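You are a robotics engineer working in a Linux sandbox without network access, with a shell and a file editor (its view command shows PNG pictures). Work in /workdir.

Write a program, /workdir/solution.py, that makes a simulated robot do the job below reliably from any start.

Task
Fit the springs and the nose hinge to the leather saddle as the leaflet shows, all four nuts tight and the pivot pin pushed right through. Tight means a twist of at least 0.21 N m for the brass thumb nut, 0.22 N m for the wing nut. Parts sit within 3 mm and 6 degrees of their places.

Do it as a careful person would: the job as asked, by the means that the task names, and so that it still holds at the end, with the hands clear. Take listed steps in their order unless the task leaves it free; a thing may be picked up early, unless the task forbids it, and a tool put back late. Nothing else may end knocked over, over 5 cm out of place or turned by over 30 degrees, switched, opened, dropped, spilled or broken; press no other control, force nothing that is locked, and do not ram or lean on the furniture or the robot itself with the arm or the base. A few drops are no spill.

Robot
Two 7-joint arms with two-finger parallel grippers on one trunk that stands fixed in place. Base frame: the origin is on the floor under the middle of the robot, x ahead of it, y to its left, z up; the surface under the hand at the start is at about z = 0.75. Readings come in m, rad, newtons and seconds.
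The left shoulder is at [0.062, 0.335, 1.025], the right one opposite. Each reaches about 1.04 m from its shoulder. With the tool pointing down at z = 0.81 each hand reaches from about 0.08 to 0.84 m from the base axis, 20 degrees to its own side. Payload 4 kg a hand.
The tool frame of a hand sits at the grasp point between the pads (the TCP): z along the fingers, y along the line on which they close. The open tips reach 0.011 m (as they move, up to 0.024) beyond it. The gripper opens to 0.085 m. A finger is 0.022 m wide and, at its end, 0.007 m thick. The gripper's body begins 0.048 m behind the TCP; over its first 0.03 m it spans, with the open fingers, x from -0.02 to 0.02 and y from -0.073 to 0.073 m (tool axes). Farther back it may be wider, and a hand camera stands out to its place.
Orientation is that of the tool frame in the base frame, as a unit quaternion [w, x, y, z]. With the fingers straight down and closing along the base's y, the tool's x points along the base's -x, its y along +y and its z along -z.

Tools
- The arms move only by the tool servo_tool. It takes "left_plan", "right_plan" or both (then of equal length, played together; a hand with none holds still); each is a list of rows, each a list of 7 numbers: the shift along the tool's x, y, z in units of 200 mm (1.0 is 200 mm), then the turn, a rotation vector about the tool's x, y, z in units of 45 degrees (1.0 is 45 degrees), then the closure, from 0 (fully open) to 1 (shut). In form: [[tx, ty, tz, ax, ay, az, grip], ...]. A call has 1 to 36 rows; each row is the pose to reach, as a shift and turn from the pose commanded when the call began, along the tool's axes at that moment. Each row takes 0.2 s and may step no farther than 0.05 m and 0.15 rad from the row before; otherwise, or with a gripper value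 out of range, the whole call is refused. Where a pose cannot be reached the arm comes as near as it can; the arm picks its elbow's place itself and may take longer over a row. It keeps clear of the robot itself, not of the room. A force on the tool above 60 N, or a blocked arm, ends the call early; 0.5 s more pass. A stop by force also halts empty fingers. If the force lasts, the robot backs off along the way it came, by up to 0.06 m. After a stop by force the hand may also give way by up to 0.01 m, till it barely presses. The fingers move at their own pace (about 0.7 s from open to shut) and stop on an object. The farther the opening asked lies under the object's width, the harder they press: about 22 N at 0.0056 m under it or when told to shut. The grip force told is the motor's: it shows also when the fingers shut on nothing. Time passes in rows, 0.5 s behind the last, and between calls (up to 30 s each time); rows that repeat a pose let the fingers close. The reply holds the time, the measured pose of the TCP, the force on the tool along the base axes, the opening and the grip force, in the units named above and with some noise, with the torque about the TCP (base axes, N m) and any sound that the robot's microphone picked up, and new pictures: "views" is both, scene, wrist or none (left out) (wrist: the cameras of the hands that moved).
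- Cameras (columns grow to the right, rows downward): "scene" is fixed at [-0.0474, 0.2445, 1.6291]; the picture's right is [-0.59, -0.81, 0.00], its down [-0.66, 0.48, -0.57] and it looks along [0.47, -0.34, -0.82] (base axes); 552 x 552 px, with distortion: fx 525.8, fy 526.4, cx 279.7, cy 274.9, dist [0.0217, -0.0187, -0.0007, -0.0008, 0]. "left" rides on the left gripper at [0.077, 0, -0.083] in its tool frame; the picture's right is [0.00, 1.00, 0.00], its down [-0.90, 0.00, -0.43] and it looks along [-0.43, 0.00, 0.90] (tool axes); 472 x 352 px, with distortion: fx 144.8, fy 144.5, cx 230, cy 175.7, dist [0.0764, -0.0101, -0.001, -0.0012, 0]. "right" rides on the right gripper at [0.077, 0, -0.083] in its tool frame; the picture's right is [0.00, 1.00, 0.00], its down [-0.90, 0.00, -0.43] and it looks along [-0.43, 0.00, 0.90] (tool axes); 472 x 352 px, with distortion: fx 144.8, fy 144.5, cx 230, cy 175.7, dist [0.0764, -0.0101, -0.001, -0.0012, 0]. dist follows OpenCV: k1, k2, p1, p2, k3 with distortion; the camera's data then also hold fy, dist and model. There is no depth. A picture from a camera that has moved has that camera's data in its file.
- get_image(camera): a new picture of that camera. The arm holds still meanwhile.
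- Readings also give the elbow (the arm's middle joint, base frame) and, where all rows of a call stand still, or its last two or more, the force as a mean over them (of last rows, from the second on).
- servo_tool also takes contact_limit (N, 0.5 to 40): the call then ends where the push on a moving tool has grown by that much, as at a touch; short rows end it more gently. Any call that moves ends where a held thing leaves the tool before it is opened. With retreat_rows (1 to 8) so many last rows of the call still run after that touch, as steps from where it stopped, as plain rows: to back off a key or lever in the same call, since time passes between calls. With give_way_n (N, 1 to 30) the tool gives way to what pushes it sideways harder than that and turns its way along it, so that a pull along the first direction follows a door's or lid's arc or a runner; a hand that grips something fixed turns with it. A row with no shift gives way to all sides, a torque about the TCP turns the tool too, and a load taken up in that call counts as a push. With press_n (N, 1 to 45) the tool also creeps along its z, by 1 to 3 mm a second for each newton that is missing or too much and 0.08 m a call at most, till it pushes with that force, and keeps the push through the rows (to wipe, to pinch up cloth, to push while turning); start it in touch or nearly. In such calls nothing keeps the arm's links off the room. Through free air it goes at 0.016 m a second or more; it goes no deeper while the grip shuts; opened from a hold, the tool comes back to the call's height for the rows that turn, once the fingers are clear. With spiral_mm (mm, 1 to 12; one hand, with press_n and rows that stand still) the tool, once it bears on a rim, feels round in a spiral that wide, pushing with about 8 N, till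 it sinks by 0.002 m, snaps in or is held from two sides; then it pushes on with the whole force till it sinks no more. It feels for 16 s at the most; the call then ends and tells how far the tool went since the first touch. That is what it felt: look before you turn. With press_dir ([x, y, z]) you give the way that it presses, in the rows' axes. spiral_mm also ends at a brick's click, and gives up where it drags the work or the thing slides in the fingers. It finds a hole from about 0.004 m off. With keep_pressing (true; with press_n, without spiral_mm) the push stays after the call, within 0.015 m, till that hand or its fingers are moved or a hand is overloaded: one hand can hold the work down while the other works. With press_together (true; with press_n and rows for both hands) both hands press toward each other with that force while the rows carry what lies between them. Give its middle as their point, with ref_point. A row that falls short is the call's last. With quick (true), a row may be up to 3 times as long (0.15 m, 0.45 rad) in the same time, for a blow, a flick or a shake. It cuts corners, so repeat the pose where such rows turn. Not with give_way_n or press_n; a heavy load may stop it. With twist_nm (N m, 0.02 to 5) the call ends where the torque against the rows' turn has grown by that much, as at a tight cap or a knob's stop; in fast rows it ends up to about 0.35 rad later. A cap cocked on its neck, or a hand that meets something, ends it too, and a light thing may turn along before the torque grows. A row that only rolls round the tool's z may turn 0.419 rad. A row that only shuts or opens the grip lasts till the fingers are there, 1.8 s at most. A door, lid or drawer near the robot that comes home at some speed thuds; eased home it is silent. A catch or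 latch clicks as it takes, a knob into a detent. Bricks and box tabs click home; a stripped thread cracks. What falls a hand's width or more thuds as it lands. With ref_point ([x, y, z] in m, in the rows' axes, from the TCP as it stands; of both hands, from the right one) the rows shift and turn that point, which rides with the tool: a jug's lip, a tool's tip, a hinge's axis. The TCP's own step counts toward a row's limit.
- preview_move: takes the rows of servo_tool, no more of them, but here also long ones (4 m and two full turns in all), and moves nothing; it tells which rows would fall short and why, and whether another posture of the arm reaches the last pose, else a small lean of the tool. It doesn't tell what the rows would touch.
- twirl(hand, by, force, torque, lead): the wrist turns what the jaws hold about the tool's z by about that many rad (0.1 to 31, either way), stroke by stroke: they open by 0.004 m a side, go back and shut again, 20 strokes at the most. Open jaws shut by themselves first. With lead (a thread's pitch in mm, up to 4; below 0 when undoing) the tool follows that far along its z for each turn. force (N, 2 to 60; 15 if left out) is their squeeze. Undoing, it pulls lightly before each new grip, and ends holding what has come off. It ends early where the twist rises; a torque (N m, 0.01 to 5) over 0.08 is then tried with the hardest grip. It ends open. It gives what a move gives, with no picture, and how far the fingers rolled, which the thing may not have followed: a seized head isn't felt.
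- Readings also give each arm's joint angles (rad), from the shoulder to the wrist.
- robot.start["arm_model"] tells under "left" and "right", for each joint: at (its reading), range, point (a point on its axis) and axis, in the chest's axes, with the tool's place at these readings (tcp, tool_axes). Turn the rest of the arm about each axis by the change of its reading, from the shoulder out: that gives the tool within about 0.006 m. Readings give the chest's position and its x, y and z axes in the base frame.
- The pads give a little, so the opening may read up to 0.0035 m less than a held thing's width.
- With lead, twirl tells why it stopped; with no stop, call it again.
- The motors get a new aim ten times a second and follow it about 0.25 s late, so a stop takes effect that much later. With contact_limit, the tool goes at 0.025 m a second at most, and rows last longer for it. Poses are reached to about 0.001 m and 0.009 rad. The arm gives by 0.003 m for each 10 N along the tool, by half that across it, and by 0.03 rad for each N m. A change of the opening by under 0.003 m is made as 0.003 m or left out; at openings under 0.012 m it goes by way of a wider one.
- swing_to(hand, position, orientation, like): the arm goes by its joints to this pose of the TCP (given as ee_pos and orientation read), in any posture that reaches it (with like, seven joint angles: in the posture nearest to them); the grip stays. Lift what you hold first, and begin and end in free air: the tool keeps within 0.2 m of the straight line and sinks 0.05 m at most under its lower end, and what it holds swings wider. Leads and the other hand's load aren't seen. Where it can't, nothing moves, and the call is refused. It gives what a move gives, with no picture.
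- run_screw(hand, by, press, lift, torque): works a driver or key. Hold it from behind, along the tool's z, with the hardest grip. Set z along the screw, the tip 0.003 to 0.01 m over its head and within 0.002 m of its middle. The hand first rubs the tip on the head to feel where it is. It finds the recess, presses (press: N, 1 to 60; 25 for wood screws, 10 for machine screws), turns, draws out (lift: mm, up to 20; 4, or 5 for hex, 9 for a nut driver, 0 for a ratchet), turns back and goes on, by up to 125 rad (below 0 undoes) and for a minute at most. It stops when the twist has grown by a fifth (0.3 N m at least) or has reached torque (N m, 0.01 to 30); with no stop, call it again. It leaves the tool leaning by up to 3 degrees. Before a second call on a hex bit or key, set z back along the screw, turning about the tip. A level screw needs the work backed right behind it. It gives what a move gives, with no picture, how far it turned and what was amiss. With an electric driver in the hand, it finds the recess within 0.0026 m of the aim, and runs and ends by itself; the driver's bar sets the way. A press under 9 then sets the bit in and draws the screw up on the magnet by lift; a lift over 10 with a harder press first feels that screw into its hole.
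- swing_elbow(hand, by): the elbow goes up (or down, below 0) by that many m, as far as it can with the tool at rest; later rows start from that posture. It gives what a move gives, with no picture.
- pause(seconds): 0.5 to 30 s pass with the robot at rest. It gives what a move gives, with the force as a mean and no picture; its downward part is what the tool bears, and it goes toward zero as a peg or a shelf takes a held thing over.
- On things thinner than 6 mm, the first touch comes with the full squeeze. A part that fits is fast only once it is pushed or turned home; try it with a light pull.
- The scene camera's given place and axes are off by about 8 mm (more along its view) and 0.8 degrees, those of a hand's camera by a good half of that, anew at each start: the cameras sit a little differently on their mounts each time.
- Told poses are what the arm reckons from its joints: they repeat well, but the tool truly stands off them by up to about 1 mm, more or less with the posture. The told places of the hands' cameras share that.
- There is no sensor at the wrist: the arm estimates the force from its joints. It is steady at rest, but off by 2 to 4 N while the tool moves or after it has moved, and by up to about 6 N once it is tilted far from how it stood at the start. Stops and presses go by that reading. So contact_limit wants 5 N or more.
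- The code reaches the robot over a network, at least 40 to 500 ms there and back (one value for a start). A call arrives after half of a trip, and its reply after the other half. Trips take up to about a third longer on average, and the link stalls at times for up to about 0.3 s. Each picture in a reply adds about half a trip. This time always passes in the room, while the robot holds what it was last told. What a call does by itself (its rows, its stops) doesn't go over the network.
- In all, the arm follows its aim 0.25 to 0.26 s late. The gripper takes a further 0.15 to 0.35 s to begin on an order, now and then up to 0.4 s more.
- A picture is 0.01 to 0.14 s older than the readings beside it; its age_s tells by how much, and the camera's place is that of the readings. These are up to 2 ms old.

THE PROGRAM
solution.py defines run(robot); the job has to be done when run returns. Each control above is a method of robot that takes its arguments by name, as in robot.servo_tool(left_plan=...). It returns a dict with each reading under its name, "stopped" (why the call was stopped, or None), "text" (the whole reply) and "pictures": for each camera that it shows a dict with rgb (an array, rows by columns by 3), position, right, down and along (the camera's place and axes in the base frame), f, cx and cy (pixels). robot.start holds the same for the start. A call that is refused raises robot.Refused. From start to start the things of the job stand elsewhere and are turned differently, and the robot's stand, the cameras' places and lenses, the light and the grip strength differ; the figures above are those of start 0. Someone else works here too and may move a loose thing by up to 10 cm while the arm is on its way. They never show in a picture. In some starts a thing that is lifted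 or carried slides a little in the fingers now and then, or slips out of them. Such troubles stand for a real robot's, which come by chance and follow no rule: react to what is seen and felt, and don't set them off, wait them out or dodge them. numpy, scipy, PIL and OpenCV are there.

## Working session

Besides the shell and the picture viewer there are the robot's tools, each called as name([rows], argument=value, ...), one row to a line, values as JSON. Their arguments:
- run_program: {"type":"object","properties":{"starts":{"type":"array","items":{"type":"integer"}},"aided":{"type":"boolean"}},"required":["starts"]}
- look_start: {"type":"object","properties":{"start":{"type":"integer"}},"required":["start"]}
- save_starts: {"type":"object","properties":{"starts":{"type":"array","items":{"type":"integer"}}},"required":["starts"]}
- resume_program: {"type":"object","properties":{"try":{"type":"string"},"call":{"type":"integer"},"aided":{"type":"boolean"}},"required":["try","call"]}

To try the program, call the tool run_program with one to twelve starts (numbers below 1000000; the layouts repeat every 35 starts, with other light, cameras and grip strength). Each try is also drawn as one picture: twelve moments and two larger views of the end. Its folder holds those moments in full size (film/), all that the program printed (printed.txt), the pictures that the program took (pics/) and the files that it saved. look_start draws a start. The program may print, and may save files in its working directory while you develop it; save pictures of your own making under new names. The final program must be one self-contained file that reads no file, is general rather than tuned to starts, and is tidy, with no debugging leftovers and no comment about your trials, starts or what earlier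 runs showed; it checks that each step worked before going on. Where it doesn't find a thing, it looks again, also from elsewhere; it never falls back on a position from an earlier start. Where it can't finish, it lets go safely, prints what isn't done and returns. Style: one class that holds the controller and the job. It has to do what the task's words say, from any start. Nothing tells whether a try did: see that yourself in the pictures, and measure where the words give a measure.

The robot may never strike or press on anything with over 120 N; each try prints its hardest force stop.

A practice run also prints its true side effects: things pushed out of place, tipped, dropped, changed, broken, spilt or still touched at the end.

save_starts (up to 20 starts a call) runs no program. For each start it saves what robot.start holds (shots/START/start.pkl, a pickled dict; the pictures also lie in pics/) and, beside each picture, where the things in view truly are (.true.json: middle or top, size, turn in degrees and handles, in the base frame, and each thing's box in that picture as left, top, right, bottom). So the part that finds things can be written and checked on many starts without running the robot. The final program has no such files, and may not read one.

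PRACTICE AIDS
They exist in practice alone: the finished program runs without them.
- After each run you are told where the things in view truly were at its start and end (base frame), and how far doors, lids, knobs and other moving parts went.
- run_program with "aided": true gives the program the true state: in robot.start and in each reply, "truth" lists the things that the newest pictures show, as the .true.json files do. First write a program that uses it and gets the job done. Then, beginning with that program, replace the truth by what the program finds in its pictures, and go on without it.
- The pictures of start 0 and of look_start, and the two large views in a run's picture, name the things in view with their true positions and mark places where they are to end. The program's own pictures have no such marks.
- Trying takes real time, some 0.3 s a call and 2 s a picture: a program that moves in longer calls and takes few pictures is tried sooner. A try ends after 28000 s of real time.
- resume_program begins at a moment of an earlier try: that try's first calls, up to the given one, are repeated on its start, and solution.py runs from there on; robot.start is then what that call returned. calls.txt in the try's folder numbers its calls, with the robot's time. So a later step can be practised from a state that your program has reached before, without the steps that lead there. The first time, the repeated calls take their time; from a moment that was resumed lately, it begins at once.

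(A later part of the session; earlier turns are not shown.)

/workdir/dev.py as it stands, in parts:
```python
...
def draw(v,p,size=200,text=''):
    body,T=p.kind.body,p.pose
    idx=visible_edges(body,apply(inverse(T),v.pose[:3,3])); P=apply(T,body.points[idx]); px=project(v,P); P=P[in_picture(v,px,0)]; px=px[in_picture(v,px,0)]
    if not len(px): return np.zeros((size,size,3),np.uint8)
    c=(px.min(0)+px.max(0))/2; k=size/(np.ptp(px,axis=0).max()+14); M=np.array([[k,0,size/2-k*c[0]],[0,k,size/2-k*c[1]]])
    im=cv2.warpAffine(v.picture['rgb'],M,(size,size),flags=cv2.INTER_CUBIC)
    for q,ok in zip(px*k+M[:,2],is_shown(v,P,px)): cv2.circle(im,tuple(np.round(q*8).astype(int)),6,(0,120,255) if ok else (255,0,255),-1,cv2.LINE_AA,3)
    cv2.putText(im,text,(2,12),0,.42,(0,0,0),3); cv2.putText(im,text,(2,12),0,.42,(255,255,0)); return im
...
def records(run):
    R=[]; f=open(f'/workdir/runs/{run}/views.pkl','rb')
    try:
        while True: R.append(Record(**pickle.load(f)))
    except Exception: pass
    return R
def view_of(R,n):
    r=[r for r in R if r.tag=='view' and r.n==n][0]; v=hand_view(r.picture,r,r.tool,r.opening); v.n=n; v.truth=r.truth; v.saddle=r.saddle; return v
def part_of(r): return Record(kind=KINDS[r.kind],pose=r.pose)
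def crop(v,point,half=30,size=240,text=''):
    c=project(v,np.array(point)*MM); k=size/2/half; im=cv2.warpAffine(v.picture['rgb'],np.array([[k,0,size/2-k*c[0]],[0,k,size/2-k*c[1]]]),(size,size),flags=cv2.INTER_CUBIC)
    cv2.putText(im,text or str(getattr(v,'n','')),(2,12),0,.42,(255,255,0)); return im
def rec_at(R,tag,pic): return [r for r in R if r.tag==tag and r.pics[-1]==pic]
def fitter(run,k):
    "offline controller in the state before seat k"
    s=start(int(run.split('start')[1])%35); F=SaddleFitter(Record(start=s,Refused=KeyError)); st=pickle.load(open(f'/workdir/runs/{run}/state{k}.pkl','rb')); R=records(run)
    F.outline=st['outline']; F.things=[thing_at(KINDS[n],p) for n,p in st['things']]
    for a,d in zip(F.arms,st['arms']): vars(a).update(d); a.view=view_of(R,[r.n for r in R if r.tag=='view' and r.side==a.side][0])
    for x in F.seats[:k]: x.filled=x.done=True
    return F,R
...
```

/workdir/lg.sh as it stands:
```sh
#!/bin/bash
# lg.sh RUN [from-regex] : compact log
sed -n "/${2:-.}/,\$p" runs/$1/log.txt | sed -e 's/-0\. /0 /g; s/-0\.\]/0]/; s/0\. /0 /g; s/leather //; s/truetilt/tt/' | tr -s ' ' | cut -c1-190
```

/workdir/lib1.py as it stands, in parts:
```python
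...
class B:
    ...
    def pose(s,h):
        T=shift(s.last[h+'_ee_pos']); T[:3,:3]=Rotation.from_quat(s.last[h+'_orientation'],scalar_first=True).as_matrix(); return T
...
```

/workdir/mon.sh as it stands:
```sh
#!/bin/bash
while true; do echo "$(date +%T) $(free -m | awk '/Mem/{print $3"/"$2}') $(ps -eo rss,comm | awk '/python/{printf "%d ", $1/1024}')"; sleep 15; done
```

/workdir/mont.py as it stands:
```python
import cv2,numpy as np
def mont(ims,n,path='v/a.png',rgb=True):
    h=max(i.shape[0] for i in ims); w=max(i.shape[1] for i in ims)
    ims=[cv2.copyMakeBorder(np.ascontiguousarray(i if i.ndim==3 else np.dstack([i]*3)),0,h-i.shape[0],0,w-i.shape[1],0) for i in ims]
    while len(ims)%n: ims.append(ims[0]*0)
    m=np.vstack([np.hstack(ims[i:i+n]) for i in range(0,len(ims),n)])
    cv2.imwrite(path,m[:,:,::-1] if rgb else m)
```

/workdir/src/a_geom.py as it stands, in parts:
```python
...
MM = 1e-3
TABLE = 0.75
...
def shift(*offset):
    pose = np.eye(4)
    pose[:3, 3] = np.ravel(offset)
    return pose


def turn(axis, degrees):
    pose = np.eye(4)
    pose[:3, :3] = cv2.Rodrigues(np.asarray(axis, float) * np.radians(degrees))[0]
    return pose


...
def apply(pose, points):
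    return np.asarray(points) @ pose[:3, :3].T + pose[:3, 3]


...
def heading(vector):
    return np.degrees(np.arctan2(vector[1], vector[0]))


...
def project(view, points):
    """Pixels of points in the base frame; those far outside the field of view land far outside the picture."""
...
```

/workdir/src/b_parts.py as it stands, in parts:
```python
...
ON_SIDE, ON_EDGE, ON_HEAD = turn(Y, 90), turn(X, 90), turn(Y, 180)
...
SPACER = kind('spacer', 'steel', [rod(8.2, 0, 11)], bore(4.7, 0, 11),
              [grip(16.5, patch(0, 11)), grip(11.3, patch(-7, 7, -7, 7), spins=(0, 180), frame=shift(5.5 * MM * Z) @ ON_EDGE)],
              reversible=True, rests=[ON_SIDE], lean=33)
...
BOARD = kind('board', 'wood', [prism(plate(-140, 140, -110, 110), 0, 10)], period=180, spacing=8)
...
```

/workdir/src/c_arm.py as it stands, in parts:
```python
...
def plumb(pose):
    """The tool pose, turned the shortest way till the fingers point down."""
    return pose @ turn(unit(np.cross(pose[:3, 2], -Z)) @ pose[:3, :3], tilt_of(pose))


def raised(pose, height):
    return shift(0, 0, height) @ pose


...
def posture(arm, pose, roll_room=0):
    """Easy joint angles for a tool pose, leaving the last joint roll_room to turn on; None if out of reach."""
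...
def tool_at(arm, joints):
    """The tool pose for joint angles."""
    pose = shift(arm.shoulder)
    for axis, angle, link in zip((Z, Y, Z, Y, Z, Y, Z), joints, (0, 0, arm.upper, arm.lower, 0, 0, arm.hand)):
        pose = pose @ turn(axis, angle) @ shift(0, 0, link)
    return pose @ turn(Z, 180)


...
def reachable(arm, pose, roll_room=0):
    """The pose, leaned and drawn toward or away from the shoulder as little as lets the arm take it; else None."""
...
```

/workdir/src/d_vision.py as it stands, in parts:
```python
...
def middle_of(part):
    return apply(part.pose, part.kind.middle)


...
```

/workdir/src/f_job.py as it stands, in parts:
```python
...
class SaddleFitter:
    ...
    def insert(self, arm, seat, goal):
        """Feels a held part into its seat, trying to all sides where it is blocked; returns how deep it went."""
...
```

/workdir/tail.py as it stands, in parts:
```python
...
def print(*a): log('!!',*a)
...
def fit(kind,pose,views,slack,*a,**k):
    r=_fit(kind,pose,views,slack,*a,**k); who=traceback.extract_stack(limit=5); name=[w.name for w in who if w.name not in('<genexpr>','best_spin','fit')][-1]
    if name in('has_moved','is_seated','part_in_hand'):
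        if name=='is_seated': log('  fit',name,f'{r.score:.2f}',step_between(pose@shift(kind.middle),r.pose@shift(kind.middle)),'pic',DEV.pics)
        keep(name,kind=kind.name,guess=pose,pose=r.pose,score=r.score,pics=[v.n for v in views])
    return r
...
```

run_program(starts=[0,1,5,7,8,14,22], aided=true)

```text
start 0: the program ran to its end; ended at 413 s after 157 calls; force stops 0; side effects: none; picture: runs/033_start0/film.png
truly, at the start (base frame, m): coil spring middle [0.655, 0.037, 0.769], turned -90.0 degrees; spring cup middle [0.761, 0.066, 0.757], turned -172.0 degrees; thick leather washer middle [0.44, 0.12, 0.77], turned -90.0 degrees; coil spring middle [0.565, 0.114, 0.794], turned 123.0 degrees; spring cup middle [0.299, 0.14, 0.757], turned 141.0 degrees; thick leather washer middle [0.44, 0.055, 0.77], turned -90.0 degrees; spring cross bar middle [0.473, -0.56, 0.783], turned -11.0 degrees; thick leather washer middle [0.375, 0.12, 0.77], turned -90.0 degrees; hinge spacer middle [0.511, 0.128, 0.765], turned 155.0 degrees; thick leather washer middle [0.375, 0.055, 0.77], turned -90.0 degrees; hinge spacer middle [0.726, 0.149, 0.755], turned 16.0 degrees; nose hinge middle [0.493, -0.477, 0.782], turned -86.0 degrees; pivot block middle [0.622, -0.35, 0.787], turned -1.0 degrees; pivot pin middle [0.623, -0.413, 0.78], turned -86.0 degrees; brass thumb nut middle [0.575, 0.197, 0.767], turned -90.0 degrees; brass thumb nut middle [0.507, 0.197, 0.767], turned -90.0 degrees
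truly, at the end (base frame, m): coil spring middle [0.683, 0.024, 0.784], turned 26.0 degrees; spring cup middle [0.761, 0.066, 0.757], turned -172.0 degrees; thick leather washer middle [0.44, 0.12, 0.77], turned -90.0 degrees; coil spring middle [0.565, 0.114, 0.794], turned 123.0 degrees; spring cup middle [0.299, 0.14, 0.757], turned 141.0 degrees; thick leather washer middle [0.44, 0.055, 0.77], turned -90.0 degrees; spring cross bar middle [0.473, -0.56, 0.783], turned -11.0 degrees; thick leather washer middle [0.375, 0.12, 0.77], turned -90.0 degrees; hinge spacer middle [0.511, 0.128, 0.765], turned 155.0 degrees; thick leather washer middle [0.375, 0.055, 0.77], turned -90.0 degrees; hinge spacer middle [0.726, 0.149, 0.755], turned 16.0 degrees; nose hinge middle [0.493, -0.476, 0.782], turned -86.0 degrees; pivot block middle [0.622, -0.35, 0.787], turned -1.0 degrees; pivot pin middle [0.623, -0.413, 0.78], turned -86.0 degrees; brass thumb nut middle [0.575, 0.197, 0.767], turned -90.0 degrees; brass thumb nut middle [0.507, 0.197, 0.767], turned -90.0 degrees

start 1: the program ran to its end; ended at 435 s after 185 calls; force stops 0; side effects: none; picture: runs/033_start1/film.png
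truly, at the start (base frame, m): coil spring middle [0.691, 0.201, 0.784], turned -106.0 degrees; spring cup middle [0.369, 0.169, 0.758], turned -33.0 degrees; thick leather washer middle [0.49, 0.27, 0.77], turned -90.0 degrees; coil spring middle [0.638, 0.257, 0.794], turned -84.0 degrees; spring cup middle [0.735, 0.283, 0.757], turned -67.0 degrees; thick leather washer middle [0.49, 0.205, 0.77], turned -90.0 degrees; spring cross bar middle [0.698, -0.288, 0.766], turned -88.0 degrees; thick leather washer middle [0.425, 0.27, 0.77], turned -90.0 degrees; hinge spacer middle [0.429, 0.44, 0.755], turned 42.0 degrees; thick leather washer middle [0.425, 0.205, 0.77], turned -90.0 degrees; hinge spacer middle [0.791, 0.417, 0.755], turned 106.0 degrees; nose hinge middle [0.486, -0.357, 0.782], turned -90.0 degrees; pivot block middle [0.532, -0.19, 0.763], turned -81.0 degrees; pivot pin middle [0.62, -0.303, 0.78], turned -90.0 degrees; brass thumb nut middle [0.625, 0.347, 0.767], turned -90.0 degrees; brass thumb nut middle [0.557, 0.347, 0.767], turned -90.0 degrees
truly, at the end (base frame, m): coil spring middle [0.691, 0.201, 0.784], turned -106.0 degrees; thick leather washer middle [0.49, 0.27, 0.77], turned -90.0 degrees; coil spring middle [0.638, 0.257, 0.794], turned -84.0 degrees; spring cup middle [0.735, 0.283, 0.757], turned -67.0 degrees; thick leather washer middle [0.49, 0.205, 0.77], turned -90.0 degrees; spring cross bar middle [0.698, -0.288, 0.766], turned -88.0 degrees; thick leather washer middle [0.425, 0.27, 0.77], turned -90.0 degrees; hinge spacer middle [0.429, 0.44, 0.755], turned 42.0 degrees; thick leather washer middle [0.425, 0.205, 0.77], turned -90.0 degrees; hinge spacer middle [0.791, 0.417, 0.755], turned 106.0 degrees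; nose hinge middle [0.486, -0.357, 0.782], turned -90.0 degrees; pivot block middle [0.38, -0.129, 0.777], turned 150.0 degrees; pivot pin middle [0.619, -0.304, 0.78], turned -90.0 degrees; brass thumb nut middle [0.625, 0.347, 0.767], turned -90.0 degrees; brass thumb nut middle [0.557, 0.347, 0.767], turned -90.0 degrees; wing nut middle [0.54, -0.291, 0.771], turned 1.0 degrees

start 5: the program ran to its end; ended at 601 s after 248 calls; force stops 0; side effects: none; picture: runs/033_start5/film.png
truly, at the start (base frame, m): coil spring middle [0.625, 0.155, 0.794], turned -90.0 degrees; spring cup middle [0.359, 0.317, 0.757], turned -97.0 degrees; thick leather washer middle [0.49, 0.22, 0.77], turned -90.0 degrees; coil spring middle [0.825, 0.113, 0.784], turned -99.0 degrees; spring cup middle [0.763, 0.087, 0.757], turned -87.0 degrees; thick leather washer middle [0.49, 0.155, 0.77], turned -90.0 degrees; spring cross bar middle [0.594, -0.517, 0.766], turned -3.0 degrees; thick leather washer middle [0.425, 0.22, 0.77], turned -90.0 degrees; hinge spacer middle [0.626, 0.345, 0.758], turned 1.0 degrees; thick leather washer middle [0.425, 0.155, 0.77], turned -90.0 degrees; hinge spacer middle [0.674, 0.208, 0.758], turned 87.0 degrees; nose hinge middle [0.469, -0.408, 0.782], turned 74.0 degrees; pivot block middle [0.585, -0.233, 0.777], turned 38.0 degrees; pivot pin middle [0.647, -0.325, 0.78], turned -90.0 degrees; brass thumb nut middle [0.625, 0.297, 0.767], turned -90.0 degrees; brass thumb nut middle [0.557, 0.297, 0.767], turned -90.0 degrees
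truly, at the end (base frame, m): coil spring middle [0.625, 0.155, 0.794], turned -90.0 degrees; spring cup middle [0.359, 0.317, 0.757], turned -97.0 degrees; thick leather washer middle [0.49, 0.22, 0.77], turned -90.0 degrees; coil spring middle [0.825, 0.113, 0.784], turned -99.0 degrees; spring cup middle [0.763, 0.087, 0.757], turned -87.0 degrees; thick leather washer middle [0.49, 0.155, 0.77], turned -90.0 degrees; spring cross bar middle [0.594, -0.517, 0.766], turned -3.0 degrees; thick leather washer middle [0.425, 0.22, 0.77], turned -90.0 degrees; hinge spacer middle [0.489, 0.304, 0.765], turned -67.0 degrees; thick leather washer middle [0.425, 0.155, 0.77], turned -90.0 degrees; hinge spacer middle [0.638, 0.228, 0.765], turned 158.0 degrees; nose hinge middle [0.469, -0.408, 0.782], turned 74.0 degrees; pivot block middle [0.585, -0.233, 0.777], turned 38.0 degrees; pivot pin middle [0.647, -0.325, 0.78], turned -90.0 degrees; brass thumb nut middle [0.625, 0.297, 0.767], turned -90.0 degrees; brass thumb nut middle [0.557, 0.297, 0.767], turned -90.0 degrees

start 7: the program ran to its end; ended at 202 s after 83 calls; force stops 0; side effects: none; picture: runs/033_start7/film.png
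truly, at the start (base frame, m): coil spring middle [0.693, 0.142, 0.794], turned -88.0 degrees; spring cup middle [0.683, 0.407, 0.757], turned -22.0 degrees; thick leather washer middle [0.556, 0.203, 0.77], turned -88.0 degrees; coil spring middle [0.851, 0.169, 0.784], turned -160.0 degrees; spring cup middle [0.594, 0.424, 0.757], turned 67.0 degrees; thick leather washer middle [0.558, 0.138, 0.77], turned -88.0 degrees; spring cross bar middle [0.584, -0.536, 0.766], turned -1.0 degrees; thick leather washer middle [0.491, 0.201, 0.77], turned -88.0 degrees; hinge spacer middle [0.677, 0.24, 0.765], turned 2.0 degrees; thick leather washer middle [0.493, 0.136, 0.77], turned -88.0 degrees; hinge spacer middle [0.762, 0.202, 0.755], turned 94.0 degrees; nose hinge middle [0.62, -0.42, 0.782], turned -91.0 degrees; pivot block middle [0.533, -0.254, 0.777], turned 90.0 degrees; pivot pin middle [0.755, -0.367, 0.78], turned -91.0 degrees; brass thumb nut middle [0.689, 0.284, 0.767], turned -88.0 degrees; brass thumb nut middle [0.621, 0.282, 0.767], turned -88.0 degrees
truly, at the end (base frame, m): coil spring middle [0.693, 0.142, 0.794], turned -88.0 degrees; spring cup middle [0.683, 0.407, 0.757], turned -22.0 degrees; thick leather washer middle [0.556, 0.203, 0.77], turned -88.0 degrees; coil spring middle [0.851, 0.169, 0.784], turned -160.0 degrees; spring cup middle [0.594, 0.424, 0.757], turned 67.0 degrees; thick leather washer middle [0.558, 0.138, 0.77], turned -88.0 degrees; spring cross bar middle [0.584, -0.536, 0.766], turned -1.0 degrees; thick leather washer middle [0.491, 0.201, 0.77], turned -88.0 degrees; hinge spacer middle [0.677, 0.24, 0.765], turned 2.0 degrees; thick leather washer middle [0.493, 0.136, 0.77], turned -88.0 degrees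; hinge spacer middle [0.762, 0.202, 0.755], turned 94.0 degrees; nose hinge middle [0.62, -0.42, 0.782], turned -91.0 degrees; pivot block middle [0.533, -0.254, 0.777], turned 90.0 degrees; pivot pin middle [0.755, -0.367, 0.78], turned -91.0 degrees; brass thumb nut middle [0.689, 0.284, 0.767], turned -88.0 degrees; brass thumb nut middle [0.621, 0.282, 0.767], turned -88.0 degrees

start 8: the program ran to its end; ended at 422 s after 129 calls; force stops 0; side effects: none; picture: runs/033_start8/film.png
truly, at the start (base frame, m): coil spring middle [0.685, 0.074, 0.794], turned 12.0 degrees; spring cup middle [0.509, 0.048, 0.758], turned -81.0 degrees; thick leather washer middle [0.54, 0.17, 0.77], turned -90.0 degrees; coil spring middle [0.77, 0.172, 0.784], turned -60.0 degrees; spring cup middle [0.768, 0.29, 0.757], turned 158.0 degrees; thick leather washer middle [0.54, 0.105, 0.77], turned -90.0 degrees; spring cross bar middle [0.554, -0.55, 0.775], turned 167.0 degrees; thick leather washer middle [0.475, 0.17, 0.77], turned -90.0 degrees; hinge spacer middle [0.401, 0.227, 0.755], turned 151.0 degrees; thick leather washer middle [0.475, 0.105, 0.77], turned -90.0 degrees; hinge spacer middle [0.424, 0.073, 0.758], turned 91.0 degrees; nose hinge middle [0.537, -0.424, 0.782], turned -80.0 degrees; pivot block middle [0.403, -0.17, 0.777], turned -165.0 degrees; pivot pin middle [0.64, -0.347, 0.78], turned -71.0 degrees; brass thumb nut middle [0.675, 0.247, 0.767], turned -90.0 degrees; brass thumb nut middle [0.607, 0.247, 0.767], turned -90.0 degrees
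truly, at the end (base frame, m): coil spring middle [0.685, 0.074, 0.794], turned 12.0 degrees; spring cup middle [0.509, 0.048, 0.758], turned -81.0 degrees; thick leather washer middle [0.54, 0.17, 0.77], turned -90.0 degrees; coil spring middle [0.77, 0.172, 0.784], turned -60.0 degrees; spring cup middle [0.768, 0.29, 0.757], turned 158.0 degrees; thick leather washer middle [0.54, 0.105, 0.77], turned -90.0 degrees; spring cross bar middle [0.554, -0.55, 0.775], turned 167.0 degrees; thick leather washer middle [0.475, 0.17, 0.77], turned -90.0 degrees; hinge spacer middle [0.401, 0.227, 0.755], turned 151.0 degrees; hinge spacer middle [0.464, 0.243, 0.765], turned -69.0 degrees; nose hinge middle [0.537, -0.424, 0.782], turned -80.0 degrees; pivot block middle [0.403, -0.17, 0.777], turned -165.0 degrees; pivot pin middle [0.64, -0.347, 0.78], turned -71.0 degrees; brass thumb nut middle [0.675, 0.247, 0.767], turned -90.0 degrees; brass thumb nut middle [0.607, 0.247, 0.767], turned -90.0 degrees; wing nut middle [0.442, -0.388, 0.771], turned -71.0 degrees

start 14: the program ran to its end; ended at 491 s after 230 calls; force stops 0; side effects: seat spring0 is still touched; picture: runs/033_start14/film.png
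truly, at the start (base frame, m): coil spring middle [0.709, 0.121, 0.784], turned 161.0 degrees; spring cup middle [0.476, 0.331, 0.757], turned 106.0 degrees; thick leather washer middle [0.49, 0.17, 0.77], turned -90.0 degrees; coil spring middle [0.652, 0.181, 0.794], turned 5.0 degrees; spring cup middle [0.367, 0.218, 0.758], turned 178.0 degrees; thick leather washer middle [0.49, 0.105, 0.77], turned -90.0 degrees; spring cross bar middle [0.63, -0.539, 0.776], turned -78.0 degrees; thick leather washer middle [0.425, 0.17, 0.77], turned -90.0 degrees; hinge spacer middle [0.355, 0.145, 0.755], turned -153.0 degrees; thick leather washer middle [0.425, 0.105, 0.77], turned -90.0 degrees; hinge spacer middle [0.593, 0.342, 0.755], turned 54.0 degrees; nose hinge middle [0.49, -0.432, 0.782], turned -92.0 degrees; pivot block middle [0.84, -0.338, 0.777], turned 131.0 degrees; pivot pin middle [0.626, -0.382, 0.78], turned -92.0 degrees; brass thumb nut middle [0.625, 0.247, 0.767], turned -90.0 degrees; brass thumb nut middle [0.557, 0.247, 0.767], turned -90.0 degrees
truly, at the end (base frame, m): coil spring middle [0.636, 0.105, 0.981], turned 91.0 degrees; spring cup middle [0.476, 0.331, 0.757], turned 106.0 degrees; thick leather washer middle [0.49, 0.17, 0.77], turned -90.0 degrees; coil spring middle [0.652, 0.181, 0.794], turned 5.0 degrees; spring cup middle [0.367, 0.218, 0.758], turned 178.0 degrees; thick leather washer middle [0.49, 0.105, 0.77], turned -90.0 degrees; spring cross bar middle [0.63, -0.539, 0.776], turned -78.0 degrees; thick leather washer middle [0.425, 0.17, 0.77], turned -90.0 degrees; hinge spacer middle [0.355, 0.145, 0.755], turned -153.0 degrees; thick leather washer middle [0.425, 0.105, 0.77], turned -90.0 degrees;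 hinge spacer middle [0.593, 0.342, 0.755], turned 54.0 degrees; nose hinge middle [0.49, -0.433, 0.782], turned -92.0 degrees; pivot block middle [0.84, -0.338, 0.777], turned 131.0 degrees; pivot pin middle [0.627, -0.383, 0.78], turned -91.0 degrees; brass thumb nut middle [0.625, 0.247, 0.767], turned -90.0 degrees; brass thumb nut middle [0.557, 0.247, 0.767], turned -90.0 degrees
solution.py:1862: RuntimeWarning: invalid value encountered in arcsin
  r=_pin(part,views,others); log('  pinpoint',part.kind.name,f'{r.score:.2f}',middle_of(r)*1e3,f'tilt {angle_between(r.pose[:3,2],Z):.0f} roll {np.degrees(np.arcsin(r.pose[2,1])):.0f}',err(r.kind,r.pose),'pic',DEV.pics)

start 22: the program ran to its end; ended at 244 s after 106 calls; force stops 0; side effects: none; picture: runs/033_start22/film.png
truly, at the start (base frame, m): coil spring middle [0.739, 0.044, 0.794], turned 120.0 degrees; spring cup middle [0.642, 0.0, 0.762], turned -95.0 degrees; thick leather washer middle [0.572, 0.11, 0.77], turned -87.0 degrees; coil spring middle [0.87, 0.118, 0.784], turned 12.0 degrees; spring cup middle [0.662, 0.283, 0.757], turned -3.0 degrees; thick leather washer middle [0.575, 0.045, 0.77], turned -87.0 degrees; spring cross bar middle [0.661, -0.656, 0.771], turned -44.0 degrees; thick leather washer middle [0.507, 0.107, 0.77], turned -87.0 degrees; hinge spacer middle [0.445, -0.068, 0.755], turned -134.0 degrees; thick leather washer middle [0.51, 0.042, 0.77], turned -87.0 degrees; hinge spacer middle [0.807, 0.121, 0.755], turned 47.0 degrees; nose hinge middle [0.635, -0.49, 0.782], turned -106.0 degrees; pivot block middle [0.464, -0.437, 0.777], turned -58.0 degrees; pivot pin middle [0.779, -0.475, 0.78], turned -106.0 degrees; brass thumb nut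 middle [0.703, 0.194, 0.767], turned -87.0 degrees; brass thumb nut middle [0.635, 0.19, 0.767], turned -87.0 degrees
truly, at the end (base frame, m): coil spring middle [0.739, 0.044, 0.794], turned 120.0 degrees; spring cup middle [0.646, 0.082, 0.767], turned -98.0 degrees; thick leather washer middle [0.572, 0.11, 0.77], turned -87.0 degrees; coil spring middle [0.87, 0.118, 0.784], turned 12.0 degrees; spring cup middle [0.662, 0.283, 0.757], turned -3.0 degrees; thick leather washer middle [0.575, 0.045, 0.77], turned -87.0 degrees; spring cross bar middle [0.661, -0.656, 0.771], turned -44.0 degrees; thick leather washer middle [0.507, 0.107, 0.77], turned -87.0 degrees; hinge spacer middle [0.445, -0.068, 0.755], turned -134.0 degrees; thick leather washer middle [0.51, 0.042, 0.77], turned -87.0 degrees; hinge spacer middle [0.807, 0.121, 0.755], turned 47.0 degrees; nose hinge middle [0.635, -0.49, 0.782], turned -106.0 degrees; pivot block middle [0.464, -0.437, 0.777], turned -58.0 degrees; pivot pin middle [0.779, -0.475, 0.78], turned -106.0 degrees; brass thumb nut middle [0.703, 0.194, 0.767], turned -87.0 degrees; brass thumb nut middle [0.635, 0.19, 0.767], turned -87.0 degrees
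```

```bash
cd /workdir; pkill -f mon.sh; awk 'NR%8==0' /tmp/mon.log | head -12; for d in runs/033_*; do echo == $d; ./lg.sh ${d#runs/} | grep -v "Not done\|dev stop\|PREP\|push take" | sed -e 's/^\([0-9]*\) [0-9]* /\1 /; s/calls.*//; s/spare 14 fall 0//'; done
```

```text
== runs/033_start0
44 survey 22 [array([ 555.5, -169.2]), array([ 554.7, -171.4])] real 196
53 pinpoint wing nut 0.51 [ 380.3 -399.9 768.3] tilt 90 roll -0 pic 17
53 plan wing nut right down [ 384.1 -291.9 753.8] 27 tilt 10/53 cost 66  w38
63 held 38.4 22.0
66 refused swing_to it found no way there; nothing moved
73 push put_down short 9.0 
85 pinpoint wing nut 0.46 [ 383.4 -295.7 760.5] tilt 0 roll 0 pic 22
94 pinpoint wing nut 0.48 [ 432.5 -379.6 768.1] tilt 92 roll -19 pic 25
94 plan wing nut right down [ 429.1 -396.9 763.8] 27 tilt 12/53 cost 40  w38
104 held 16.0 22.0
113 push put_down short 5.2 
126 pinpoint wing nut 0.45 [ 440.3 -398.1 770.5] tilt 0 roll -0 pic 30
136 pinpoint spring 0.26 [653.6 37.5 767.8] tilt 90 roll -90 err[-1.4 0.5 -1.2] tt 90 pic 33
136 plan spring left down [684.1 23.1 751.7] 6 tilt 20/64 cost 16  w38
145 held 37.2 22.3
151 inhand [-3.1 0.1 1.2 1.2] pic 35
154 push put_down short 7.3 
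157 END real 493
== runs/033_start1
44 survey 22 [array([605.4, -18.7]), array([604.1, -19.4])] real 130
53 pinpoint pivot block 0.69 [ 531.2 -190.2 763.1] tilt 90 roll 0 err[-0.8 -0.2 0.1] tt 90 pic 17
53 plan pivot block right down [ 379.2 -127.8 751.4] 6 tilt 10/74 cost 32  w24
62 held 24.0 41.0
67 inhand [-1.3 0.2 1.3 1.7] pic 19
70 push put_down short 6.6 
83 pinpoint wing nut 0.55 [ 453.2 -293.5 768.3] tilt 90 roll -0 pic 22
83 plan wing nut right down [ 469.2 -277.8 763.8] 27 tilt 10/53 cost 46  w38
93 held 38.4 40.4
100 push put_down short 10.0 
112 pinpoint wing nut 0.45 [ 470.6 -276.4 770.5] tilt 0 roll 0 pic 27
122 pinpoint washer 0.48 [491.1 271.1 769.4] tilt 0 roll -0 err[ 1.1 1.1 -0.6] tt 0 pic 30
132 pinpoint wing nut 0.43 [ 373.8 -336.7 758.7] tilt 85 roll 26 pic 33
141 pinpoint wing nut 0.40 [ 373.7 -337.2 759.5] tilt 78 roll 22 pic 36
141 plan wing nut right down [ 544.2 -277.8 762.8] 20 tilt 8/50 cost 104  w38
148 held 11.5 40.7
160 push put_down short 10.8 
174 pinpoint wing nut 0.48 [ 539.3 -291.2 770.5] tilt 0 roll -0 pic 41
184 pinpoint spacer 0.54 [791.2 418.6 755.5] tilt 0 roll 0 err[0.2 1.6 0.5] tt 0 pic 44
185 END real 509
== runs/033_start14
44 survey 22 [array([ 604.8, -118.4]), array([ 605.8, -121.2])] real 142
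53 pinpoint wing nut 0.57 [ 483.8 -316.6 768.3] tilt 90 roll -0 pic 17
53 plan wing nut right down [ 477.5 -345.3 761.4] 10 tilt 30/50 cost 39  w38
63 !! the fingers did not close properly on the wing nut
74 pinpoint wing nut 0.42 [ 460.9 -304.6 760.5] tilt 0 roll 0 pic 21
83 pinpoint wing nut 0.50 [ 341.6 -376.7 758.3] tilt 90 roll -0 pic 24
83 plan wing nut right down [ 522.5 -345.3 763.8] 27 tilt 0/63 cost 44  w38
93 held 38.5 42.3
102 push put_down short 9.0 
117 pinpoint wing nut 0.50 [ 522. -342.6 770.5] tilt 0 roll 0 pic 29
127 pinpoint spring 0.41 [708.5 122. 783.5] tilt 58 roll -21 err[-0.5 1. -0.5] tt 56 pic 32
127 plan spring left down [627.5 104.7 761.7] 6 tilt 2/54 cost 4  w38
136 held 36.7 41.6
140 refused swing_to it found no way there; nothing moved
143 refused swing_to it found no way there; nothing moved
143 !! the left arm finds no free way
145 inhand [-0.3 1.2 -0.7 0.6] pic 34
148 push put_down short 10.9 
160 pinpoint spring 0.37 [631.2 104.9 777.8] tilt 90 roll nan err[-3.8 0.9 -1.2] tt 91 pic 37
160 plan spring left down [627.5 104.7 760 ] 0 tilt 50/40 cost 7  w38
172 held 36.4 41.0
175 refused swing_to it found no way there; nothing moved
176 refused swing_to it found no way there; nothing moved
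177 refused swing_to it found no way there; nothing moved
178 refused swing_to it found no way there; nothing moved
178 !! the left arm finds no free way
182 refused swing_to it found no way there; nothing moved
183 refused swing_to it found no way there; nothing moved
184 refused swing_to it found no way there; nothing moved
185 refused swing_to it found no way there; nothing moved
185 !! While withdrawing: the left arm finds no free way.
186 refused swing_to it found no way there; nothing moved
187 refused swing_to it found no way there; nothing moved
188 refused swing_to it found no way there; nothing moved
189 refused swing_to it found no way there; nothing moved
189 !! the left arm finds no free way
190 refused swing_to it found no way there; nothing moved
191 refused swing_to it found no way there; nothing moved
192 refused swing_to it found no way there; nothing moved
193 refused swing_to it found no way there; nothing moved
193 !! While withdrawing: the left arm finds no free way.
194 refused swing_to it found no way there; nothing moved
195 refused swing_to it found no way there; nothing moved
196 refused swing_to it found no way there; nothing moved
197 refused swing_to it found no way there; nothing moved
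197 !! the left arm finds no free way
198 refused swing_to it found no way there; nothing moved
199 refused swing_to it found no way there; nothing moved
200 refused swing_to it found no way there; nothing moved
201 refused swing_to it found no way there; nothing moved
201 !! While withdrawing: the left arm finds no free way.
202 refused swing_to it found no way there; nothing moved
203 refused swing_to it found no way there; nothing moved
204 refused swing_to it found no way there; nothing moved
205 refused swing_to it found no way there; nothing moved
205 !! the left arm finds no free way
206 refused swing_to it found no way there; nothing moved
207 refused swing_to it found no way there; nothing moved
208 refused swing_to it found no way there; nothing moved
209 refused swing_to it found no way there; nothing moved
209 !! While withdrawing: the left arm finds no free way.
211 refused swing_to it found no way there; nothing moved
212 refused swing_to it found no way there; nothing moved
213 refused swing_to it found no way there; nothing moved
214 refused swing_to it found no way there; nothing moved
214 !! the left arm finds no free way
215 refused swing_to it found no way there; nothing moved
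216 refused swing_to it found no way there; nothing moved
217 refused swing_to it found no way there; nothing moved
218 refused swing_to it found no way there; nothing moved
218 !! While withdrawing: the left arm finds no free way.
219 refused swing_to it found no way there; nothing moved
220 refused swing_to it found no way there; nothing moved
221 refused swing_to it found no way there; nothing moved
222 refused swing_to it found no way there; nothing moved
222 !! the left arm finds no free way
223 refused swing_to it found no way there; nothing moved
224 refused swing_to it found no way there; nothing moved
225 refused swing_to it found no way there; nothing moved
226 refused swing_to it found no way there; nothing moved
226 !! While withdrawing: the left arm finds no free way.
227 refused swing_to it found no way there; nothing moved
228 refused swing_to it found no way there; nothing moved
229 refused swing_to it found no way there; nothing moved
230 refused swing_to it found no way there; nothing moved
230 !! While withdrawing: the left arm finds no free way.
230 END real 568
== runs/033_start22
44 survey 22 [array([ 706.2, -169.6]), array([ 704.7, -169.9])] real 336
54 pinpoint spring cup 0.61 [643.3 0.6 761.9] tilt 32 roll -4 err[ 1.3 0.6 -0.1] tt 34 pic 17
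54 plan spring cup left down [647.5 83.9 760 ] 0 tilt 12/20 cost -10  w41
63 held 41.7 26.4
67 inhand [ 0.1 0.7 -1.4 1.6] pic 19
70 push put_down short 9.4 
83 pinpoint wing nut 0.53 [ 565.5 -403.8 768.3] tilt 90 roll 0 pic 22
83 plan wing nut right down [ 497.5 -351.1 751.4] 10 tilt 30/50 cost 39  w38
93 held 38.9 26.8
103 push put_down short 10.2 
106 END real 481
== runs/033_start5
44 survey 22 [array([603.3, -70.3]), array([604.2, -70.9])] real 203
53 pinpoint wing nut 0.55 [ 343.1 -299.3 758.3] tilt 90 roll 0 pic 17
53 plan wing nut right down [ 352.8 -221.2 753.8] 27 tilt 0/63 cost 44  w38
57 !! the wing nut seems to have moved
67 pinpoint wing nut 0.16 [ 317.1 -293.9 779.1] tilt 75 roll -22 pic 21
67 !! the wing nut is no longer where it was
86 pinpoint wing nut 0.51 [ 357. -365.2 757.3] tilt 124 roll 2 pic 27
86 plan wing nut right down [ 352.8 -221.2 753.8] 27 tilt 44/53 cost 78  w38
96 held 38.8 20.8
98 refused swing_to it found no way there; nothing moved
105 push put_down short 7.3 
117 pinpoint wing nut 0.48 [ 352. -224.9 760.5] tilt 0 roll 0 pic 32
127 pinpoint spacer 0.52 [673.4 208.7 757.6] tilt 87 roll 1 err[-0.6 0.7 -0.4] tt 90 pic 35
127 plan spacer left down [637.8 228.8 764.1] 30 tilt 7/50 cost 12  w16
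133 !! the fingers met something beside the spacer
145 pinpoint spacer 0.48 [673.2 209. 758.2] tilt 90 roll -0 err[-0.8 1. 0.2] tt 90 pic 39
145 plan spacer left down [637.8 228.8 764.1] 30 tilt 10/50 cost 13  w16
151 !! the fingers met something beside the spacer
163 pinpoint spacer 0.39 [671.4 209.7 760.2] tilt 101 roll 19 err[-2.6 1.7 2.2] tt 90 pic 43
163 plan spacer left down [637.8 228.8 764.1] 30 tilt 1/50 cost 23  w16
171 !! the fingers did not close properly on the spacer
183 pinpoint spacer 0.41 [674.3 203.3 758.2] tilt 90 roll -0 err[-0.7 0.3 0.2] tt 90 pic 47
183 plan spacer left down [637.8 228.8 764.1] 30 tilt 10/50 cost 13  w16
190 held 16.3 20.6
194 inhand [ 0.5 -0.6 0.5 2.4] pic 49
197 push put_down short 8.2 
211 pinpoint spacer 0.45 [636.8 228.1 765.5] tilt 0 roll -0 err[-1.2 0.1 0.5] tt 0 pic 52
220 pinpoint spacer 0.44 [625.2 345.3 758.2] tilt 90 roll -0 err[-0.8 0.3 0.2] tt 90 pic 55
220 plan spacer left down [487.8 303.8 764.1] 30 tilt 10/50 cost 13  w16
227 held 16.3 20.4
232 inhand [ 0.8 -1. 0 0.5] pic 57
235 push put_down short 9.0 
247 pinpoint spacer 0.43 [488.4 303.9 765.5] tilt 0 roll -0 err[-0.6 -0.1 0.5] tt 0 pic 60
248 END real 747
== runs/033_start7
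44 survey 22 [array([704.1, -70.6]), array([705.6, -70.8])] real 275
53 pinpoint wing nut 0.53 [ 441.2 -343.5 758.3] tilt 90 roll -0 pic 17
53 plan wing nut right down [ 454.3 -281.7 753.8] 27 tilt 0/63 cost 43  w38
63 held 38.4 43.8
70 push put_down short 8.2 
82 pinpoint wing nut 0.44 [ 454.9 -279.4 760.5] tilt 0 roll 0 pic 22
83 END real 368
== runs/033_start8
44 survey 22 [array([ 653.7, -121.4]), array([ 655.8, -122. ])] real 409
54 pinpoint spacer 0.24 [425.8 72. 759.9] tilt 22 roll -7 err[ 1.8 -1. 1.9] tt 90 pic 17
54 plan spacer left down [463.6 240.5 760 ] 0 tilt 11/20 cost 6  w16
58 !! the spacer seems to have moved
68 pinpoint spacer 0.28 [426.3 73.7 756.6] tilt 75 roll -4 err[ 2.3 0.7 -1.4] tt 90 pic 21
68 plan spacer left down [418.8 10.2 757.9] 75 tilt 15/15 cost 38 spare 7 fall 0 w11
72 !! the spacer seems to have moved
82 pinpoint spacer 0.29 [423.1 69.2 759.7] tilt 94 roll -8 err[-0.9 -3.8 1.7] tt 90 pic 25
82 plan spacer left down [523.6 240.5 764.1] 30 tilt 6/50 cost 10  w16
86 !! the spacer seems to have moved
96 pinpoint spacer 0.33 [422.5 68.6 762.5] tilt 100 roll -6 err[-1.5 -4.4 4.5] tt 90 pic 29
96 plan spacer left down [463.6 240.5 761.4] 10 tilt 20/50 cost 6  w16
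100 !! the spacer seems to have moved
110 pinpoint spacer 0.34 [422.2 68.6 762.1] tilt 99 roll 16 err[-1.8 -4.4 4.1] tt 90 pic 33
110 plan spacer left down [463.6 240.5 760 ] 0 tilt 31/50 cost 7  w16
116 held 16.3 35.6
118 refused swing_to it found no way there; nothing moved
123 inhand None pic 34
126 push put_down short 14.7 
129 END real 754
```

```bash
cd /workdir && head -3 /tmp/mon.log; which free ps setsid; cat > /tmp/s4.py <<'E'
import sys; sys.path.insert(0,'/workdir')
from dev import *
F,R=fitter('033_start14',0); a=F.arms[0]
for n in (32,33,34,37,38):
    T=[r for r in R if r.tag=='view' and r.n==n][0].tool; b=reachable(a,raised(plumb(T),TABLE+.25-T[2,3]))
    print(n,T[:3,3],posture(a,T).round(),'plumb',posture(a,b).round())
ims=[]
for run,pics in (('033_start8',(17,25,33)),('033_start5',(35,))):
    R=records(run)
    for pic in pics:
        r=rec_at(R,'pinpoint',pic)[0]; vs=[view_of(R,n) for n in r.pics]
        ims+=[draw(v,part_of(r),200,f'{pic} {r.score:.2f}') for v in vs]
        for v in vs:
            im=crop(v,middle_of(part_of(r))*1e3,25,200); c=project(v,middle_of(part_of(r)))
            for n,p,l in r.others:
                if n=='board':
                    for q in (project(v,apply(p,BOARD.body.points[BOARD.body.points[:,2]>.009]))-c)*4+100: cv2.circle(im,tuple(np.round(q).astype(int)),1,(255,0,0),-1)
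            ims.append(im)
mont(ims,6)
E
python3 /tmp/s4.py
```

```text
bash: line 349: setsid: command not found
/sbin/free
/sbin/ps
32 [0.71 0.12 0.89] [-15.  62. -11.  34.  10.  85.  -3.] plumb [-14.  49. -12.  42.  10.  80.  -4.]
33 [0.72 0.12 0.84] [-14.  64. -11.  37.  10.  78. 157.] plumb [-14.  51. -12.  36.  10.  83. 158.]
34 [0.64 0.1  0.85] [-16.  52. -12.  63.  12.  64. 150.] plumb [-17.  48. -12.  42.   9.  90. 153.]
37 [0.63 0.1  0.89] [-16.  48. -13.  61.  10.  71. -36.] plumb [-17.  45. -13.  48.   9.  88. -35.]
38 [0.6  0.1  0.82] [-27.  46. -14. 119. -54. -46.  25.] plumb [-17.  42. -14.  55.   9.  84. -29.]which: no setsid in (/usr/local/sbin:/usr/local/bin:/usr/sbin:/usr/bin:/sbin:/bin)
```

View /workdir/v/a.png

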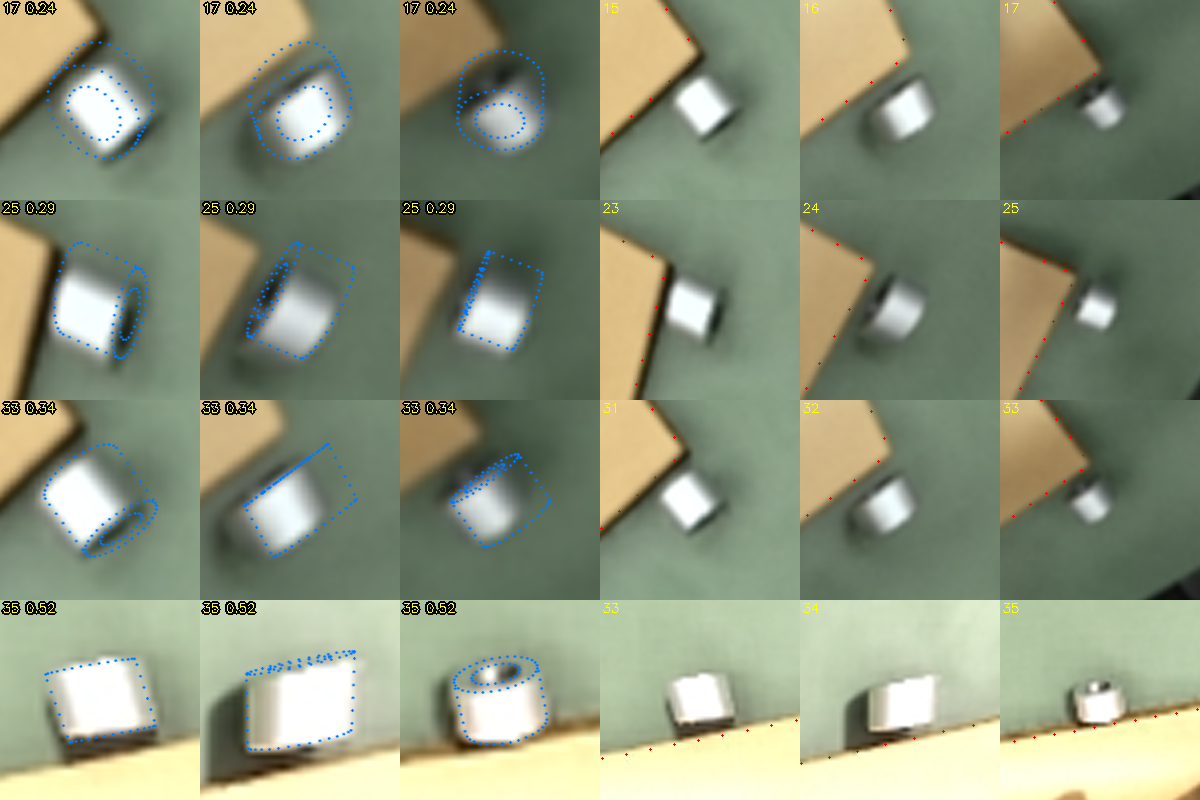

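```bash
cd /workdir && cat > /tmp/s5.py <<'E'
import sys; sys.path.insert(0,'/workdir')
from dev import *
F,R=fitter('033_start14',0); a=F.arms[0]
T=[r for r in R if r.tag=='view' and r.n==38][0].tool
for z in (.82,.9,.98):
    A=raised(T,z-T[2,3]); b=reachable(a,raised(plumb(T),TABLE+.25-T[2,3]))
    P=np.array([tool_at(a,q)[:3,3] for q in np.linspace(posture(a,A),posture(a,b),7)]); print(z,posture(a,A).round(),(P*1e3).round().tolist())
R=records('033_start8')
for pic in (17,21,25,29,33):
    r=rec_at(R,'pinpoint',pic)[0]; vs=[view_of(R,n) for n in r.pics]; out=[]
    for yaw in range(0,180,15):
      for dy in(-3,0,3):
        f=fit(SPACER,shift(.4245,.0735+dy*MM,.7582)@turn(Z,yaw)@ON_SIDE@shift(-SPACER.middle),vs,(3,3,.001,.001,.001,8)); out.append((round(float(f.score),2),round(heading(f.pose[:,2])),(middle_of(f)[:2]*1e3).round(1).tolist()))
    print(pic,sorted(out)[::-1][:3])
E
python3 /tmp/s5.py; cat > solution.py <<'E'
def run(robot):
    r=robot.start
    print({k:r[k] for k in ('left_ee_pos','left_orientation','left_joint angles','left_elbow','right_ee_pos')})
E
sed -n 170,180p runs/033_start14/calls.txt
```

```text
0.82 [-27.  46. -14. 119. -54. -46.  25.] [[604.0, 104.0, 820.0], [623.0, -2.0, 826.0], [623.0, -70.0, 851.0], [614.0, -90.0, 880.0], [608.0, -61.0, 909.0], [608.0, 9.0, 946.0], [604.0, 104.0, 1000.0]]
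0.9 [-25.  35. -17. 118. -68. -40.  41.] [[604.0, 104.0, 900.0], [629.0, -13.0, 917.0], [626.0, -88.0, 941.0], [611.0, -109.0, 955.0], [601.0, -77.0, 960.0], [602.0, -0.0, 970.0], [604.0, 104.0, 1000.0]]
0.98 [-21.  25. -22. 113. -87. -38.  63.] [[604.0, 104.0, 980.0], [644.0, -20.0, 1019.0], [640.0, -103.0, 1046.0], [617.0, -131.0, 1044.0], [600.0, -99.0, 1020.0], [599.0, -14.0, 996.0], [604.0, 104.0, 1000.0]]
17 [(0.27, 2, [423.4, 70.3]), (0.26, 6, [423.5, 70.4]), (0.25, 5, [423.3, 75.9])]
21 [(0.29, 1, [423.0, 70.0]), (0.28, 5, [423.5, 70.1]), (0.27, 170, [424.1, 76.2])]
25 [(0.25, -1, [423.5, 76.1]), (0.24, 178, [423.4, 70.4]), (0.24, 174, [423.7, 76.2])]
29 [(0.28, 1, [423.4, 70.3]), (0.27, 4, [423.4, 75.9]), (0.25, 8, [423.6, 70.3])]
33 [(0.28, 2, [423.4, 70.1]), (0.27, 6, [423.5, 70.1]), (0.27, 4, [423.5, 75.7])]
170 429.4 s servo_tool
171 430.8 s servo_tool
172 432.0 s servo_tool
173 435.1 s servo_tool
174 436.3 s servo_tool
175 437.3 s servo_tool
176 476.7 s servo_tool
```

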